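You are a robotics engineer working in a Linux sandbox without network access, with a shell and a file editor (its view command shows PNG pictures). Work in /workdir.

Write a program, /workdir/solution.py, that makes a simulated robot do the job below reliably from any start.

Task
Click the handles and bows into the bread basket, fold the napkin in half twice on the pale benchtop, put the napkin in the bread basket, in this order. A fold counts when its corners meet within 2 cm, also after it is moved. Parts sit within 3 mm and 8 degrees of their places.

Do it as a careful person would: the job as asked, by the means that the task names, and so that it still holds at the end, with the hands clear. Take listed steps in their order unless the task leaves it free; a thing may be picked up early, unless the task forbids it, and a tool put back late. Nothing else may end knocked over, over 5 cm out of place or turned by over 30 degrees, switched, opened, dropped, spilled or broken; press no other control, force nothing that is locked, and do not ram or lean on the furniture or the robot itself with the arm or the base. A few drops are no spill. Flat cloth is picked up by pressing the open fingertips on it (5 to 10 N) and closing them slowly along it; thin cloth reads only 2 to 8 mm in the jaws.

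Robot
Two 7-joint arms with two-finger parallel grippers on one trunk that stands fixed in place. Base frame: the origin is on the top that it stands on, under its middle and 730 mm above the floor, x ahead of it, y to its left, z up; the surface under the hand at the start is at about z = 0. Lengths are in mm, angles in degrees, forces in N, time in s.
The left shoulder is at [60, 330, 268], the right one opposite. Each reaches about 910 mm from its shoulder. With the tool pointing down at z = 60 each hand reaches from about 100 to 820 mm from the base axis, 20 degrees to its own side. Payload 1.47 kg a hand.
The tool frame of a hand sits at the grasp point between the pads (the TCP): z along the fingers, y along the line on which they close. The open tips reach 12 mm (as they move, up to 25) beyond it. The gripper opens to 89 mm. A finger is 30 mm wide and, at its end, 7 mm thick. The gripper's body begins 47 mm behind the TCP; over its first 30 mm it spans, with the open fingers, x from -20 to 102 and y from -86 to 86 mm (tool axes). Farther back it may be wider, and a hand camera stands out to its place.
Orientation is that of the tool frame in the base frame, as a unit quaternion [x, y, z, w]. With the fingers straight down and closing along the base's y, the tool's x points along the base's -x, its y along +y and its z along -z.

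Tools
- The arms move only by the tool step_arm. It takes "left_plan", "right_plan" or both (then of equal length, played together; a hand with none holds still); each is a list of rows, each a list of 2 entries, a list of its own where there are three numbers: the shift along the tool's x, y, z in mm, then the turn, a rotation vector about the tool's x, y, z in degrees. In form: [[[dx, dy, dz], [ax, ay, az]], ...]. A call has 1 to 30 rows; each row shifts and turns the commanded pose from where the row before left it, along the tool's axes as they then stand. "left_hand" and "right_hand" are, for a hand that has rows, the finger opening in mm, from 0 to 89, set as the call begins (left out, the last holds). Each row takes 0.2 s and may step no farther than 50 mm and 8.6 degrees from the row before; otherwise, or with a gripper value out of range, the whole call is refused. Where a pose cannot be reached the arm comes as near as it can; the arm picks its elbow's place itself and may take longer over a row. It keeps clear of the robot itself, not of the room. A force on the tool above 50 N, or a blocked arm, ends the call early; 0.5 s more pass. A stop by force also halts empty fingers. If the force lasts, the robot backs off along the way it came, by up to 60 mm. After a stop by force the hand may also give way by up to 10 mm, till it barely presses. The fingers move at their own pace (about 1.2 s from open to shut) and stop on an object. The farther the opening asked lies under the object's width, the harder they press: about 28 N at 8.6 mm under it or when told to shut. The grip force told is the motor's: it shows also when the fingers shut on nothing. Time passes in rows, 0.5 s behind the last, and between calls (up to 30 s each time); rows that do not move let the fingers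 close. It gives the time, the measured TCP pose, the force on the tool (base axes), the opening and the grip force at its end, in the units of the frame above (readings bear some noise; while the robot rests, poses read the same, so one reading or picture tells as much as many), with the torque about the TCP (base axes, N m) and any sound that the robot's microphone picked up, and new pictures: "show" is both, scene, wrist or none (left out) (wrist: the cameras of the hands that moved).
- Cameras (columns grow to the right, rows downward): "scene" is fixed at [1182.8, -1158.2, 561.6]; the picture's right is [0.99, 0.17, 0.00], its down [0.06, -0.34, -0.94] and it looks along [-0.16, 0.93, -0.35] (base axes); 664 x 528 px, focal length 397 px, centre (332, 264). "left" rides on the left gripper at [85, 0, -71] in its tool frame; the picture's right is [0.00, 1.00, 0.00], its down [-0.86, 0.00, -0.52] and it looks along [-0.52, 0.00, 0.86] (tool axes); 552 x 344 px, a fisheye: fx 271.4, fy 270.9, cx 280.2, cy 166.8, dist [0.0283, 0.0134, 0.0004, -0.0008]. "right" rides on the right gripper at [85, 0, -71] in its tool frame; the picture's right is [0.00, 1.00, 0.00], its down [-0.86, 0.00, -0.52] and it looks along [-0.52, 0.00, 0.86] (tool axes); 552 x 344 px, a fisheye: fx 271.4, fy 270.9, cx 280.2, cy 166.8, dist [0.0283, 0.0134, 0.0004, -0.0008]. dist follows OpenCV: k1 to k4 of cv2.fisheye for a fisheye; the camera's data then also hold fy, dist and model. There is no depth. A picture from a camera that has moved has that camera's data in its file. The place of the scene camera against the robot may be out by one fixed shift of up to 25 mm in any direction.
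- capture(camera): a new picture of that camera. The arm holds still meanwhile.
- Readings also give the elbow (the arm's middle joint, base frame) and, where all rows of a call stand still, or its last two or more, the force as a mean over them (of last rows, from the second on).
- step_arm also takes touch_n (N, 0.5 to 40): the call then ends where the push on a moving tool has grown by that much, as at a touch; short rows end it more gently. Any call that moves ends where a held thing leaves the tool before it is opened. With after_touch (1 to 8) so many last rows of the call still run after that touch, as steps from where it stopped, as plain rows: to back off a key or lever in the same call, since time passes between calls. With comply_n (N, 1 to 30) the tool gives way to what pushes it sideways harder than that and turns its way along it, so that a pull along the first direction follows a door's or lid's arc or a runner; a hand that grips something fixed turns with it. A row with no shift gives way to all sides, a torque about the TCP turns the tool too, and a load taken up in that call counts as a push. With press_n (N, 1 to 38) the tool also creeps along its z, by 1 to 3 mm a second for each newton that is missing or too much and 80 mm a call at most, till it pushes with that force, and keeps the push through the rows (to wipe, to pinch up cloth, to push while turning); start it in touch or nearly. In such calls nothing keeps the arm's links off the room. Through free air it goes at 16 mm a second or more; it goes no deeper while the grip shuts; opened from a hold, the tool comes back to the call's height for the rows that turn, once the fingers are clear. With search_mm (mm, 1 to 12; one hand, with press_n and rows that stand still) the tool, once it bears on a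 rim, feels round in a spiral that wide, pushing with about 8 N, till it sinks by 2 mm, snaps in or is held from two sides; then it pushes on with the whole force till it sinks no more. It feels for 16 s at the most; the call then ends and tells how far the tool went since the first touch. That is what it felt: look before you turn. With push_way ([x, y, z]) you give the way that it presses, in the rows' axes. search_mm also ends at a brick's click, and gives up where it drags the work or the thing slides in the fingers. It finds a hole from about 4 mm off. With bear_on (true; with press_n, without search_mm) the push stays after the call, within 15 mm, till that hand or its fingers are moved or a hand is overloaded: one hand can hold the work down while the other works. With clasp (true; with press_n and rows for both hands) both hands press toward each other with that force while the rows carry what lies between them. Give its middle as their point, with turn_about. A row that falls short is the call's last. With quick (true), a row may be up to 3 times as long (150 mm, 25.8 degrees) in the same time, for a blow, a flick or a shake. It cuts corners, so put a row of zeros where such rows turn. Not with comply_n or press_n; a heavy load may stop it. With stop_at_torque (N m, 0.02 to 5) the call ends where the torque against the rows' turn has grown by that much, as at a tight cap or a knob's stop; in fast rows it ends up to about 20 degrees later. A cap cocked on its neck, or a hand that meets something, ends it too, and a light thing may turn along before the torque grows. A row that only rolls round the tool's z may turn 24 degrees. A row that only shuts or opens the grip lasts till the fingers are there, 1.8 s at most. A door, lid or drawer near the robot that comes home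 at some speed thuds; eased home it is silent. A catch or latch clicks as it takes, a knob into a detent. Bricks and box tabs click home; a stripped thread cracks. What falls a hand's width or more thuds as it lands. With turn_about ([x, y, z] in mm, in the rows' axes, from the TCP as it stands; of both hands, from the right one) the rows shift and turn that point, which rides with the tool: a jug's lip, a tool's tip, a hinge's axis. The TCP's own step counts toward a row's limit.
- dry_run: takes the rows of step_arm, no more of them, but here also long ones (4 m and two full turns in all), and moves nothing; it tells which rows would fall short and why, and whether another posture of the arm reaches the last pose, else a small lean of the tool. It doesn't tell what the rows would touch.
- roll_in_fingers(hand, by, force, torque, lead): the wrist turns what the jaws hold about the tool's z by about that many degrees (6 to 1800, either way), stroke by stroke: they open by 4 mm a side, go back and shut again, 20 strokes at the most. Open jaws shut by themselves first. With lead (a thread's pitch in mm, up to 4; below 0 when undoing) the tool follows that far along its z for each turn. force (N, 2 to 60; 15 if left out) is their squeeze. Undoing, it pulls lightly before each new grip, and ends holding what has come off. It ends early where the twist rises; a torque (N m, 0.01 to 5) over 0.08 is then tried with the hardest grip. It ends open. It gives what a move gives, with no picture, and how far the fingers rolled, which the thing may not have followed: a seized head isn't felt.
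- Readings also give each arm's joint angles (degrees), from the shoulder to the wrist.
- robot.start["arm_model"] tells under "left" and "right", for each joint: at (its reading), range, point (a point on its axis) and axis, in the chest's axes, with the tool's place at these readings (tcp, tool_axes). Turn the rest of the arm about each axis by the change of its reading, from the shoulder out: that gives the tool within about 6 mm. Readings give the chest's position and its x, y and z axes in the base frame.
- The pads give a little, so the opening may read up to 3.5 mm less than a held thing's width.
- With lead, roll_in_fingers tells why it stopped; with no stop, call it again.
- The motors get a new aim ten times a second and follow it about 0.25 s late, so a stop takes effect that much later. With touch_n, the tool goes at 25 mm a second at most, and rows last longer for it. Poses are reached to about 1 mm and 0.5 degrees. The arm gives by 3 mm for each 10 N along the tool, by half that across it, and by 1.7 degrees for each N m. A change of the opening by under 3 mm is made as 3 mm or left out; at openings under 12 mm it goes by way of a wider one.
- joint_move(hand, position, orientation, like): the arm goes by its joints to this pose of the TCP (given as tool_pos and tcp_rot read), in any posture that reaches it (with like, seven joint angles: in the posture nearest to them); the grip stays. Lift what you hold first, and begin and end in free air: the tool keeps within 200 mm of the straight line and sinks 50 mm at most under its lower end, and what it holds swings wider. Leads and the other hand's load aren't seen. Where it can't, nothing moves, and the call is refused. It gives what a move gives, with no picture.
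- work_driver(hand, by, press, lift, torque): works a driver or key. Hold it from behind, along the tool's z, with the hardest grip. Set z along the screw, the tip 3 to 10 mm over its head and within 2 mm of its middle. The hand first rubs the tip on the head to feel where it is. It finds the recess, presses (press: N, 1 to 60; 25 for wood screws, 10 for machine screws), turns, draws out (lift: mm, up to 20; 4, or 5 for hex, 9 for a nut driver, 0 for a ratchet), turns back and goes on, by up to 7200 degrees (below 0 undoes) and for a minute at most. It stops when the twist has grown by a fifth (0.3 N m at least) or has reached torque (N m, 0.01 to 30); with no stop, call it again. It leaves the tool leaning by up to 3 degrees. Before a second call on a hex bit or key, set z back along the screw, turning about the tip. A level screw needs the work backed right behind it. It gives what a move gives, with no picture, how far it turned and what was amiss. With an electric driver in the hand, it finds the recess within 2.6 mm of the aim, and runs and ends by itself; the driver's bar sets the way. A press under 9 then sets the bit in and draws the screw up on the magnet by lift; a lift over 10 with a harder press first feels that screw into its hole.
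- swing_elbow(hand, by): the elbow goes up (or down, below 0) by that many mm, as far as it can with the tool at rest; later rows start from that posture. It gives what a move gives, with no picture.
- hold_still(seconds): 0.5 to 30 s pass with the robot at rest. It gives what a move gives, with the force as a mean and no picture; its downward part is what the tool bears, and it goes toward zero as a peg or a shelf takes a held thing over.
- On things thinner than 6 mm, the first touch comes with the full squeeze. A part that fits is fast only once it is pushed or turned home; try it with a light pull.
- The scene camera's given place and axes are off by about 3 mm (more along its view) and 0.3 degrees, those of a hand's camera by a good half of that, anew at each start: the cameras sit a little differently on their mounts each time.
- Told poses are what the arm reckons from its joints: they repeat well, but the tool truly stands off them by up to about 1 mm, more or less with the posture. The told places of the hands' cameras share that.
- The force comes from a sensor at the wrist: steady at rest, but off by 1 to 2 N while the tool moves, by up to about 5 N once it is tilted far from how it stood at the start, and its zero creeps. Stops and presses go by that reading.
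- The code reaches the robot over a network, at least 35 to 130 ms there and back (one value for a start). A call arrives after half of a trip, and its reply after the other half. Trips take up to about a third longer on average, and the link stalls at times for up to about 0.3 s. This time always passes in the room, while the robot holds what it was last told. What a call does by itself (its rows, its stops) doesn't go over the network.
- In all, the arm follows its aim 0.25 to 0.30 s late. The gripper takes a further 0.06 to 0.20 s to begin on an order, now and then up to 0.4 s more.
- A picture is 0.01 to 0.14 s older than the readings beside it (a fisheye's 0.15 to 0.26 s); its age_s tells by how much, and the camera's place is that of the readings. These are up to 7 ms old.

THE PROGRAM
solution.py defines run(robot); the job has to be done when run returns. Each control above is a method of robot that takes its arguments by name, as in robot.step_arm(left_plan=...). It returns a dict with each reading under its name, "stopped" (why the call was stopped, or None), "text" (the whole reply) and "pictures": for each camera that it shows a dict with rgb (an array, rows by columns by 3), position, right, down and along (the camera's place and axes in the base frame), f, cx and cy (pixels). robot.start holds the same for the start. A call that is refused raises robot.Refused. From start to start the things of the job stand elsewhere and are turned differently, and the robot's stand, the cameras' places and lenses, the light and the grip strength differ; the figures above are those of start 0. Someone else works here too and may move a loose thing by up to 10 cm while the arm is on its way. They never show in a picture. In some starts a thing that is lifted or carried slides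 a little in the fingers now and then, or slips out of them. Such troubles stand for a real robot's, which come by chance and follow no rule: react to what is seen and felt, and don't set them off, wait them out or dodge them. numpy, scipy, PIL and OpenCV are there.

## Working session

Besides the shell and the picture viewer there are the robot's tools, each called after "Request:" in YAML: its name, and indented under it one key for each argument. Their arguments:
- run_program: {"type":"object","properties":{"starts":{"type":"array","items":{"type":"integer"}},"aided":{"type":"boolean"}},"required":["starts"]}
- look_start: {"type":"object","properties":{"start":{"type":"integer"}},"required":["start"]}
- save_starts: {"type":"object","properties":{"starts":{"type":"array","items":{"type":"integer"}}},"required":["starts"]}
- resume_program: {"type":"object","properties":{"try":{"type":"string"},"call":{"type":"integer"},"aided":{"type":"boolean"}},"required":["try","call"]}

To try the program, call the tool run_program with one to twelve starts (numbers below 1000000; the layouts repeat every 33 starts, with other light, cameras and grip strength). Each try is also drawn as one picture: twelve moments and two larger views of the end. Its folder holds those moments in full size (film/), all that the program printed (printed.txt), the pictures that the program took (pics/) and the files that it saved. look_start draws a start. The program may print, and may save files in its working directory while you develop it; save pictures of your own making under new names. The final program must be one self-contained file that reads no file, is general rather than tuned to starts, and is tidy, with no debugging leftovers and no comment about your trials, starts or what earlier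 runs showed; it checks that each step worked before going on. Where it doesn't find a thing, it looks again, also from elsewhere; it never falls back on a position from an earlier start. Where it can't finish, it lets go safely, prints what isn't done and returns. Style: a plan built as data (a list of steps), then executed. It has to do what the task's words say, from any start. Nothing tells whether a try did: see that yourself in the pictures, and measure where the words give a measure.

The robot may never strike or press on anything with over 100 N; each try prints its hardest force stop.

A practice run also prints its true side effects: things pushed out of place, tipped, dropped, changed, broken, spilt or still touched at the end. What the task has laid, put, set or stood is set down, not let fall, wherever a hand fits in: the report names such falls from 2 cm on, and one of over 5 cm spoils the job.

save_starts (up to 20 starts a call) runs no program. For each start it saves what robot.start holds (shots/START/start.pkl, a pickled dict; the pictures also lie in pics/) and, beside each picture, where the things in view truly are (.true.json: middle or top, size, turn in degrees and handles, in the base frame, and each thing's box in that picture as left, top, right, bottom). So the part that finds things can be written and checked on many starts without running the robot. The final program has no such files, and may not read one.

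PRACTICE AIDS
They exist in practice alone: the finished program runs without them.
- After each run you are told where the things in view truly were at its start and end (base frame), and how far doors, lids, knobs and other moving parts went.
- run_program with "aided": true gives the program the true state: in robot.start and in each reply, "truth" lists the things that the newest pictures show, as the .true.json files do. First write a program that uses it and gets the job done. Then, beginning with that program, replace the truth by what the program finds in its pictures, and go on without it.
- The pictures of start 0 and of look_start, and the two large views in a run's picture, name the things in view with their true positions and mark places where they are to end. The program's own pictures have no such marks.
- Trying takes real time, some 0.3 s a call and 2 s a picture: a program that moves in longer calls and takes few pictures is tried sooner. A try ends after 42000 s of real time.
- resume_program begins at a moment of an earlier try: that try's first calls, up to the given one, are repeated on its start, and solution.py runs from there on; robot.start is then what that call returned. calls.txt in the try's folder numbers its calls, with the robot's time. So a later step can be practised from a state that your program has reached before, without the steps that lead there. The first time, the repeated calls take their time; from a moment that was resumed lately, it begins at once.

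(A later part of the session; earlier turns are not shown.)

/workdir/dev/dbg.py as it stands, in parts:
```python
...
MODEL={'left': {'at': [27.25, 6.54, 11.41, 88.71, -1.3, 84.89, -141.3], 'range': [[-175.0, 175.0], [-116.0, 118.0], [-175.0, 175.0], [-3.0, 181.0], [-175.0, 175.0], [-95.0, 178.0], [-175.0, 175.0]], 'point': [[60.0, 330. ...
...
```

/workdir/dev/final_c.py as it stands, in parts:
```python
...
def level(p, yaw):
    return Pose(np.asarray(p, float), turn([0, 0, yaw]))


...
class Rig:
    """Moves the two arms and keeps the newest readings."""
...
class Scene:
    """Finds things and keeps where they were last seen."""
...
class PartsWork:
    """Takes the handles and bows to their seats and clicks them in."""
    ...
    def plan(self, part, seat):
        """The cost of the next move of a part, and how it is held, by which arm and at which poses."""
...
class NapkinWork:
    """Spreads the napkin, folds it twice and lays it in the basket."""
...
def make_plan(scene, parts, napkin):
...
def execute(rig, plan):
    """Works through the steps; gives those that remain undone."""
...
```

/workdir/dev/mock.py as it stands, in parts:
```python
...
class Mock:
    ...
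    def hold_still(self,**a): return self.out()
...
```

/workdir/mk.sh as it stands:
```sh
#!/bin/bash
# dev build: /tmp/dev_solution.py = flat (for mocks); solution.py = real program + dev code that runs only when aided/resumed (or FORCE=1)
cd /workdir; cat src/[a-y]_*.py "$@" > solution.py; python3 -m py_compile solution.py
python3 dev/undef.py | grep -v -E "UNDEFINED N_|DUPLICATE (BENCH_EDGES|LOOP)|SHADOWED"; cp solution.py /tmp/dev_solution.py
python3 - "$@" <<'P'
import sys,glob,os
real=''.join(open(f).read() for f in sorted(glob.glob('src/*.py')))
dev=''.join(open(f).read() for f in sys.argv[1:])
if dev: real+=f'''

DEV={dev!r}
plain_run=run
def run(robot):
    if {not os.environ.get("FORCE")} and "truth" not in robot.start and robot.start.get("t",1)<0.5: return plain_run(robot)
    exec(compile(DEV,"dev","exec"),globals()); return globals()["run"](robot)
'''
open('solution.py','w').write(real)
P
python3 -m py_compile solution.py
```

View /workdir/v/f247.png

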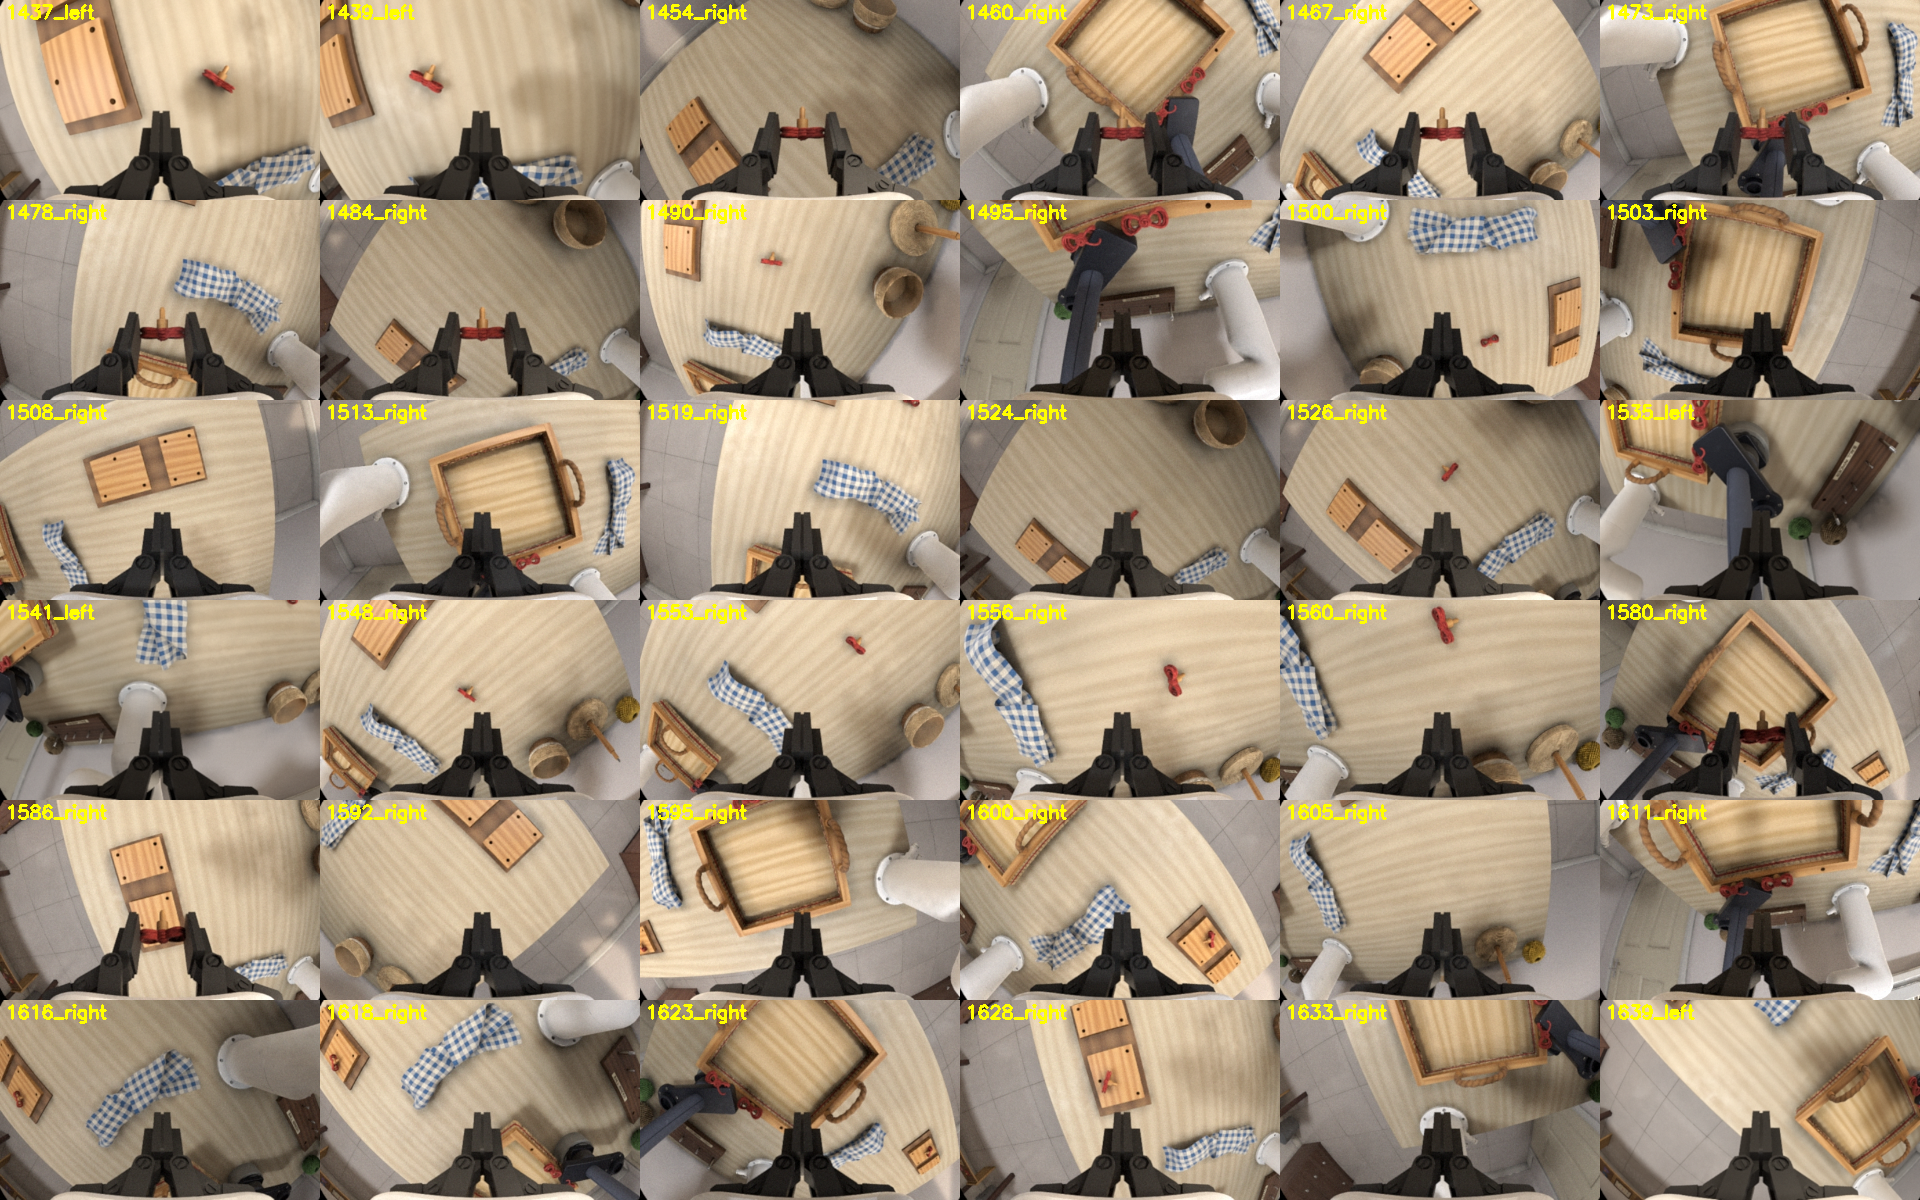

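```bash
cd /workdir && python3 - <<'P'
import glob,cv2,numpy as np
n=lambda f:int(f.split('/')[-1].split('_')[0])
allp=sorted(glob.glob('runs/147_start247/pics/*.png'),key=n)
calls=[l.split() for l in open('runs/147_start247/calls.txt') if l[0].isdigit()]
caps=[c for c in calls if c[3].startswith('capture')]
off=len(allp)-len(caps); m={n(f):caps[i-off] for i,f in enumerate(allp) if i>=off}
b=[f for f in allp if 1300<n(f)<1437]
print([(n(f),m[n(f)][0]) for f in b])
lo,hi=int(m[n(b[0])][0]),int(m[n(b[-1])][0])
print(' '.join('%s%s:%.1f'%(c[3][0],c[0] if c[3][0]!='s' else '',float(c[1])-float(p[1])) for p,c in zip(calls,calls[1:]) if lo<=int(c[0])<=hi))
b=b[-30:]
def tile(f):
    im=cv2.resize(cv2.imread(f),(320,200)); cv2.putText(im,f.split('/')[-1][:-4]+' c'+m[n(f)][0],(5,18),0,0.6,(0,255,255),2); return im
t=[tile(f) for f in b]; t+=[t[0]*0]*(-len(t)%6)
cv2.imwrite('v/f247b.png',np.vstack([np.hstack(t[i:i+6]) for i in range(0,len(t),6)]))
P
```

```text
[(1322, '1249'), (1324, '1251'), (1328, '1255'), (1331, '1258'), (1333, '1260'), (1347, '1273'), (1349, '1275'), (1352, '1278'), (1354, '1280'), (1357, '1283'), (1359, '1285'), (1361, '1287'), (1363, '1289'), (1366, '1292'), (1368, '1294'), (1371, '1297'), (1382, '1308'), (1396, '1322'), (1399, '1325'), (1401, '1327'), (1403, '1329'), (1408, '1333'), (1410, '1335'), (1413, '1338'), (1424, '1349')]
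c1249:0.1 s:1.4 c1251:0.1 j1252:4.2 j1253:5.0 s:1.1 c1255:0.1 s:1.7 s:1.0 c1258:0.1 s:1.5 c1260:0.1 j1261:9.2 j1262:4.4 d1263:0.1 s:1.4 s:1.2 s:1.1 s:2.5 s:2.6 s:1.6 s:1.5 j1271:2.6 s:1.0 c1273:0.1 s:1.7 c1275:0.0 s:1.7 s:1.0 c1278:0.1 s:1.8 c1280:0.1 j1281:6.1 s:1.1 c1283:0.0 s:1.7 c1285:0.1 s:1.7 c1287:0.0 s:1.7 c1289:0.0 j1290:6.1 s:1.5 c1292:0.1 s:1.8 c1294:0.1 s:1.4 s:1.0 c1297:0.1 s:5.3 j1299:4.1 d1300:0.1 s:1.4 s:3.6 s:1.0 s:2.3 s:1.6 s:1.7 s:1.8 c1308:0.0 j1309:3.1 j1310:2.2 j1311:2.6 d1312:0.0 s:1.5 s:3.6 s:1.0 s:1.7 s:1.9 s:1.6 s:1.6 j1320:2.5 s:1.5 c1322:0.1 s:2.5 s:1.0 c1325:0.1 s:1.6 c1327:0.1 s:2.4 c1329:0.1 j1330:4.6 s:1.4 s:1.0 c1333:0.1 s:1.9 c1335:0.0 s:1.5 s:1.1 c1338:0.1 s:2.3 j1340:3.6 d1341:0.0 s:1.5 s:3.6 s:1.0 s:2.3 s:1.9 s:1.7 s:1.8 c1349:0.1
```

View /workdir/v/f247b.png

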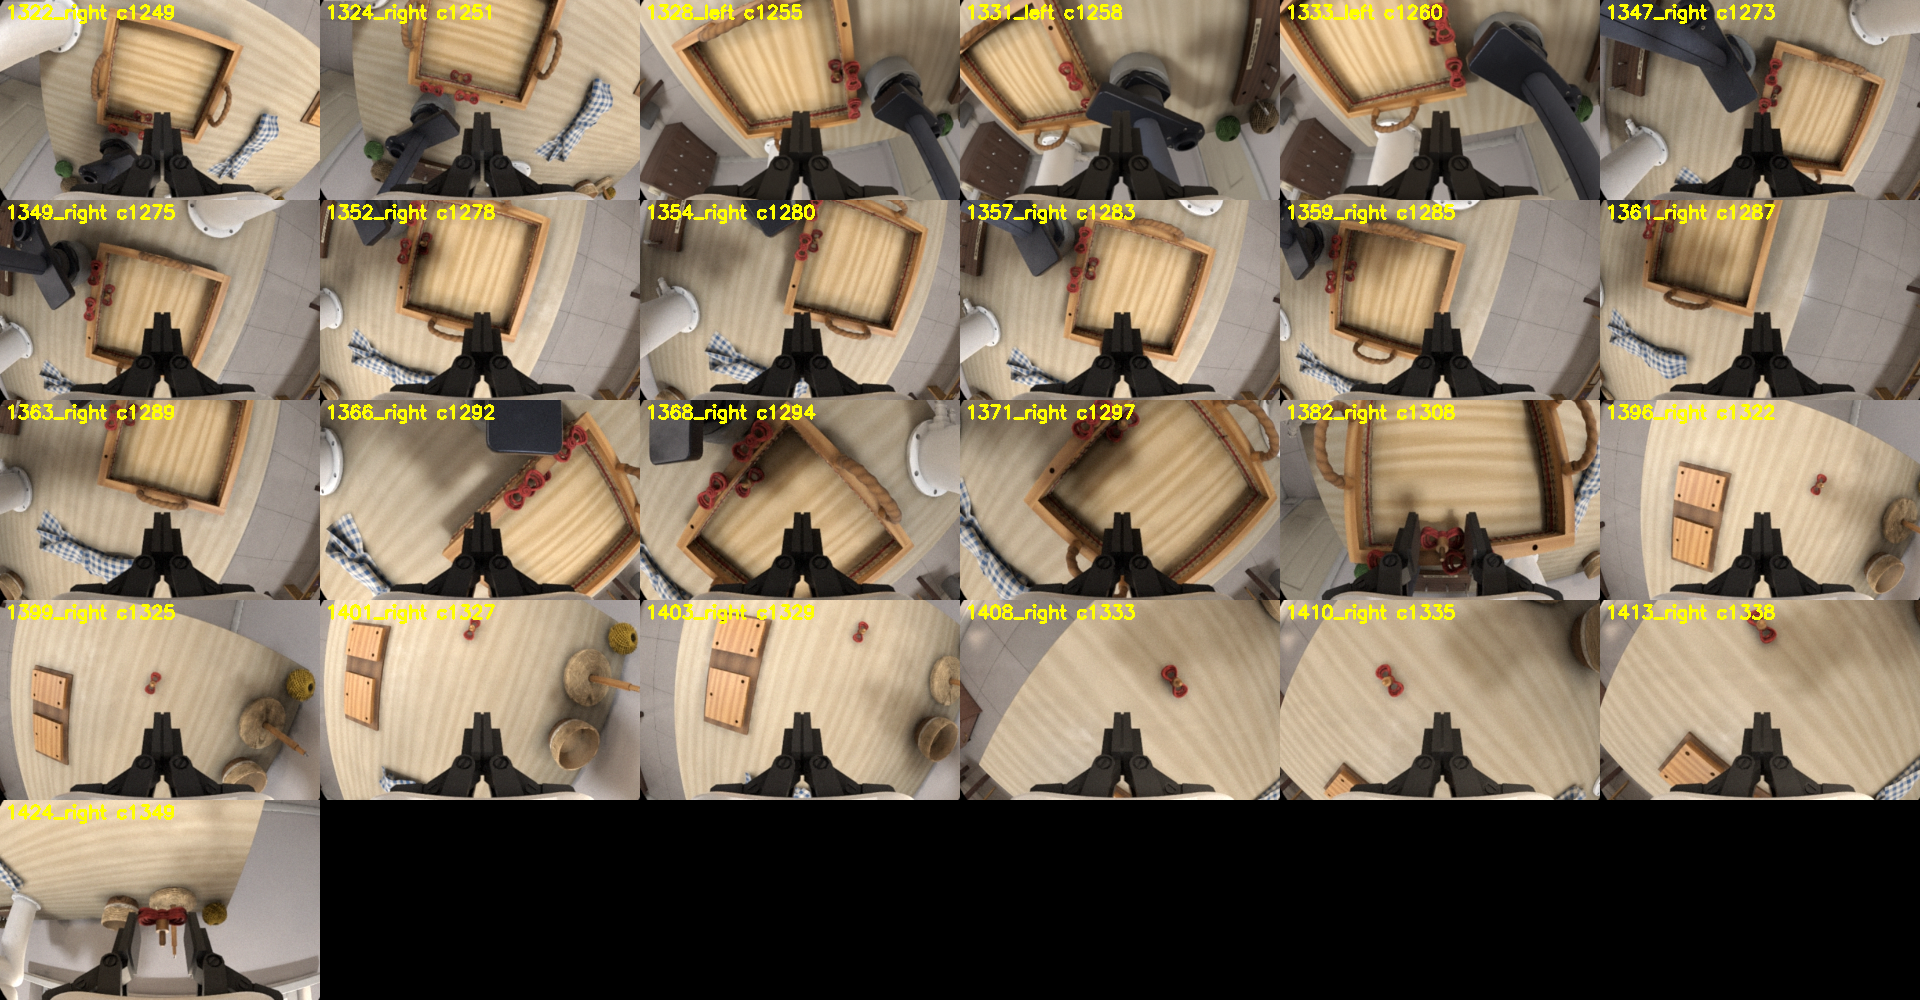

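```bash
cd /workdir && cat > dev/r29.py <<'P'
def run(robot):
    robot.start.setdefault('arm_model',MODEL); r=robot.hold_still(seconds=0.5); robot.start.update(r)
    rig=Rig(robot); sc=Scene(rig); W=PartsWork(sc); plan=make_plan(sc,W,NapkinWork(sc)); LIMIT[0]=800
    sc.find_bench=lambda:setattr(rig,'bench',level([559,36,0],135))
    try: print('left',[s.goal for s in execute(rig,plan[:7])])
    except TimeoutError: print('PARTS TIMEOUT')
P
./mk.sh && cp solution.py dev/final_c.py && ./mk.sh dev/dbg.py dev/r29.py; grep -n "^MODEL\|^LIMIT" dev/dbg.py dev/plog*.py | cut -c1-80
```

```text
checked
UNDEFINED LIMIT run 2688
checked
dev/dbg.py:31:MODEL={'left': {'at': [27.25, 6.54, 11.41, 88.71, -1.3, 84.89, -14
```

Request:
resume_program:
  try: "147_start240"
  call: 1

```text
start 240: the program crashed; ended at 8 s after 1 calls; force stops 0; side effects: none; picture: runs/149_start240/film.png
truly, at the start (base frame, mm): rope handle middle [755.0, -378.0, 44.0], turned 133.0 degrees; rope handle middle [721.0, -341.0, 44.0], turned 133.0 degrees; twine bow middle [598.0, -181.0, 10.0], turned 100.0 degrees; twine bow middle [732.0, -292.0, 19.0], turned -109.0 degrees; twine bow middle [605.0, -322.0, 11.0], turned 133.0 degrees; napkin middle [324.0, -122.0, 14.0], its own corners [[468.0, -103.0, 2.0], [411.0, -124.0, 1.0], [164.0, -89.0, 2.0], [318.0, -154.0, 1.0]], 31% lying open; pale benchtop top [276.0, -247.0, 0.0], turned 135.0 degrees; bread basket top [187.0, 103.0, 5.0], turned 135.0 degrees; handle board middle [680.0, -298.0, 11.0], turned 133.0 degrees; bread basket middle [187.0, 103.0, 23.0], turned 135.0 degrees; wound flower pot middle [283.0, -657.0, 38.0], turned 135.0 degrees
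truly, at the end (base frame, mm): rope handle middle [755.0, -378.0, 44.0], turned 133.0 degrees; rope handle middle [721.0, -341.0, 44.0], turned 133.0 degrees; twine bow middle [598.0, -181.0, 10.0], turned 100.0 degrees; twine bow middle [732.0, -292.0, 19.0], turned -109.0 degrees; twine bow middle [605.0, -322.0, 11.0], turned 133.0 degrees; napkin middle [324.0, -122.0, 14.0], its own corners [[468.0, -103.0, 2.0], [411.0, -124.0, 1.0], [164.0, -89.0, 2.0], [318.0, -154.0, 1.0]], 31% lying open; pale benchtop top [276.0, -247.0, 0.0], turned 135.0 degrees; bread basket top [187.0, 103.0, 5.0], turned 135.0 degrees; handle board middle [680.0, -298.0, 11.0], turned 133.0 degrees; wound flower pot middle [283.0, -657.0, 38.0], turned 135.0 degrees
Traceback (most recent call last):
  File "solution.py", line 2630, in run
    exec(compile(DEV,"dev","exec"),globals()); return globals()["run"](robot)
                                                      ~~~~~~~~~~~~~~~~^^^^^^^
  File "dev", line 73, in run
NameError: name 'LIMIT' is not defined
```

```bash
cd /workdir && ./mk.sh; cmp solution.py dev/final_c.py && echo same; wc -l solution.py; grep -nE "DEV|truth|pickle|\bopen\(|imwrite|imread|TODO|debug|PATIENCE|print\(" solution.py; grep -niE "#.*(start [0-9]|trial|earlier run)" solution.py; python3 -c "import solution; print(solution.run)"; diff dev/final_b.py solution.py | grep -c '^[<>]'
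```

```text
checked
same
2623 solution.py
132:PATIENCE = 36000          # the time by the clock after which nothing is tried anew
333:        return time.time() > self.began + PATIENCE
2603:            print(f"done: {step.goal}")
2606:            print(f"setback ({step.goal}): {setback}")
2623:        print("not done: " + "; ".join(step.goal for step in undone))
<function run at 0x7fea550a3f60>
39
```

```bash
cd /workdir && cat > dev/r29.py <<'P'
_call=Rig.call
def _bounded(self,control,**a):
    if time.time()>self.began+1020: raise TimeoutError
    return _call(self,control,**a)
Rig.call=_bounded
def run(robot):
    robot.start.setdefault('arm_model',MODEL); r=robot.hold_still(seconds=0.5); robot.start.update(r)
    rig=Rig(robot); sc=Scene(rig); W=PartsWork(sc); plan=make_plan(sc,W,NapkinWork(sc))
    sc.find_bench=lambda:setattr(rig,'bench',level([559,36,0],135))
    try: print('left',[s.goal for s in execute(rig,plan[:7])])
    except TimeoutError: print('PARTS TIMEOUT')
P
./mk.sh dev/dbg.py dev/r29.py
```

```text
checked
```

Request:
resume_program:
  try: "147_start240"
  call: 1

```text
start 240: the program crashed; ended at 8 s after 1 calls; force stops 0; side effects: none; picture: runs/150_start240/film.png
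truly, at the start (base frame, mm): rope handle middle [755.0, -378.0, 44.0], turned 133.0 degrees; rope handle middle [721.0, -341.0, 44.0], turned 133.0 degrees; twine bow middle [598.0, -181.0, 10.0], turned 100.0 degrees; twine bow middle [732.0, -292.0, 19.0], turned -109.0 degrees; twine bow middle [605.0, -322.0, 11.0], turned 133.0 degrees; napkin middle [324.0, -122.0, 14.0], its own corners [[468.0, -103.0, 2.0], [411.0, -124.0, 1.0], [164.0, -89.0, 2.0], [318.0, -154.0, 1.0]], 31% lying open; pale benchtop top [276.0, -247.0, 0.0], turned 135.0 degrees; bread basket top [187.0, 103.0, 5.0], turned 135.0 degrees; handle board middle [680.0, -298.0, 11.0], turned 133.0 degrees; bread basket middle [187.0, 103.0, 23.0], turned 135.0 degrees; wound flower pot middle [283.0, -657.0, 38.0], turned 135.0 degrees
truly, at the end (base frame, mm): rope handle middle [755.0, -378.0, 44.0], turned 133.0 degrees; rope handle middle [721.0, -341.0, 44.0], turned 133.0 degrees; twine bow middle [598.0, -181.0, 10.0], turned 100.0 degrees; twine bow middle [732.0, -292.0, 19.0], turned -109.0 degrees; twine bow middle [605.0, -322.0, 11.0], turned 133.0 degrees; napkin middle [324.0, -122.0, 14.0], its own corners [[468.0, -103.0, 2.0], [411.0, -124.0, 1.0], [164.0, -89.0, 2.0], [318.0, -154.0, 1.0]], 31% lying open; pale benchtop top [276.0, -247.0, 0.0], turned 135.0 degrees; bread basket top [187.0, 103.0, 5.0], turned 135.0 degrees; handle board middle [680.0, -298.0, 11.0], turned 133.0 degrees; wound flower pot middle [283.0, -657.0, 38.0], turned 135.0 degrees
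Traceback (most recent call last):
  File "solution.py", line 2630, in run
    exec(compile(DEV,"dev","exec"),globals()); return globals()["run"](robot)
                                                      ~~~~~~~~~~~~~~~~^^^^^^^
  File "dev", line 80, in run
  File "solution.py", line 2601, in execute
    step.work()
    ~~~~~~~~~^^
  File "solution.py", line 1280, in survey
    views += self.rig.look(place, 400)
             ~~~~~~~~~~~~~^^^^^^^^^^^^
  File "solution.py", line 563, in look
    self.travel(arm, *poses)
    ~~~~~~~~~~~^^^^^^^^^^^^^
  File "solution.py", line 526, in travel
    self.park(self.other(arm))
    ~~~~~~~~~^^^^^^^^^^^^^^^^^
  File "solution.py", line 509, in park
    self.swing_to(arm, pose)
    ~~~~~~~~~~~~~^^^^^^^^^^^
  File "solution.py", line 452, in swing_to
    if self.swing(arm, pose, stops[0]) or not any(self.swing(arm, arm.chain(q)[0], q) for q in self.stopovers(arm, stops[0])):
       ~~~~~~~~~~^^^^^^^^^^^^^^^^^^^^^
  File "solution.py", line 469, in swing
    self.call("joint_move", hand=arm.name, position=pose.p.tolist(),
    ~~~~~~~~~^^^^^^^^^^^^^^^^^^^^^^^^^^^^^^^^^^^^^^^^^^^^^^^^^^^^^^^
  File "dev", line 74, in _bounded
  File "dev", line 54, in _loud
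  File "dev", line 54, in _loud
  File "dev", line 54, in _loud
  [Previous line repeated 984 more times]
RecursionError: maximum recursion depth exceeded
```

```bash
cd /workdir && ./mk.sh; cmp solution.py dev/final_c.py && echo same; grep -c DEV solution.py; grep -n "^PATIENCE" solution.py; tail -12 solution.py; for s in 231 234 237 240 243 245 247 248 254 257 260 263; do echo "$s slipped $(grep -c 'has slipped' runs/147_start$s/printed.txt) napkin-left $(grep -c 'left the fingers' runs/147_start$s/printed.txt) met $(grep -c 'met something' runs/147_start$s/printed.txt)"; done
```

```text
checked
same
0
132:PATIENCE = 36000          # the time by the clock after which nothing is tried anew
            index -= step.back
    return plan[index:]


def run(robot):
    scene = Scene(Rig(robot))
    parts, napkin = PartsWork(scene), NapkinWork(scene)
    undone = execute(scene.rig, make_plan(scene, parts, napkin))
    if undone:
        with contextlib.suppress(Setback):
            parts.let_go()
        print("not done: " + "; ".join(step.goal for step in undone))
231 slipped 1 napkin-left 1 met 0
234 slipped 2 napkin-left 0 met 0
237 slipped 3 napkin-left 0 met 0
240 slipped 0 napkin-left 0 met 0
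243 slipped 0 napkin-left 0 met 2
245 slipped 0 napkin-left 0 met 0
247 slipped 4 napkin-left 0 met 13
248 slipped 0 napkin-left 0 met 0
254 slipped 0 napkin-left 0 met 1
257 slipped 3 napkin-left 0 met 0
260 slipped 0 napkin-left 3 met 2
263 slipped 3 napkin-left 0 met 1
```

```bash
cd /workdir && sed -i 's/\b_call\b/_unbounded/g' dev/r29.py && ./mk.sh dev/dbg.py dev/r29.py
```

```text
checked
```

Request:
resume_program:
  try: "147_start240"
  call: 1

```text
start 240: the program ran to its end; ended at 560 s after 335 calls; force stops 0; side effects: none; picture: runs/151_start240/film.png
truly, at the start (base frame, mm): rope handle middle [755.0, -378.0, 44.0], turned 133.0 degrees; rope handle middle [721.0, -341.0, 44.0], turned 133.0 degrees; twine bow middle [598.0, -181.0, 10.0], turned 100.0 degrees; twine bow middle [732.0, -292.0, 19.0], turned -109.0 degrees; twine bow middle [605.0, -322.0, 11.0], turned 133.0 degrees; napkin middle [324.0, -122.0, 14.0], its own corners [[468.0, -103.0, 2.0], [411.0, -124.0, 1.0], [164.0, -89.0, 2.0], [318.0, -154.0, 1.0]], 31% lying open; pale benchtop top [276.0, -247.0, 0.0], turned 135.0 degrees; bread basket top [187.0, 103.0, 5.0], turned 135.0 degrees; handle board middle [680.0, -298.0, 11.0], turned 133.0 degrees; bread basket middle [187.0, 103.0, 23.0], turned 135.0 degrees; wound flower pot middle [283.0, -657.0, 38.0], turned 135.0 degrees
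truly, at the end (base frame, mm): rope handle middle [268.0, 14.0, 68.0], turned 135.0 degrees; rope handle middle [103.0, 181.0, 68.0], turned 134.0 degrees; twine bow middle [53.0, 65.0, 49.0], turned -42.0 degrees; twine bow middle [151.0, -35.0, 49.0], turned -45.0 degrees; twine bow middle [102.0, 15.0, 49.0], turned 135.0 degrees; napkin middle [324.0, -122.0, 14.0], its own corners [[468.0, -103.0, 2.0], [411.0, -124.0, 1.0], [164.0, -89.0, 2.0], [318.0, -154.0, 1.0]], 31% lying open; pale benchtop top [276.0, -247.0, 0.0], turned 135.0 degrees; bread basket top [186.0, 97.0, 5.0], turned 135.0 degrees; bread basket middle [186.0, 97.0, 23.0], turned 135.0 degrees; dyed twine ball middle [-283.0, -7.0, 31.0], turned -5.0 degrees; winder base middle [-184.0, -191.0, 37.0], turned 135.0 degrees
done: find the things on the bench
done: click in the left handle
done: click in the right handle
done: click in the left bow
done: click in the middle bow
done: click in the right bow
done: make room for the napkin
left []
```

```bash
cd /workdir && ./mk.sh; cmp solution.py dev/final_c.py && echo same; grep -c DEV solution.py; grep -n "^PATIENCE" solution.py
```

```text
checked
same
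0
132:PATIENCE = 36000          # the time by the clock after which nothing is tried anew
```

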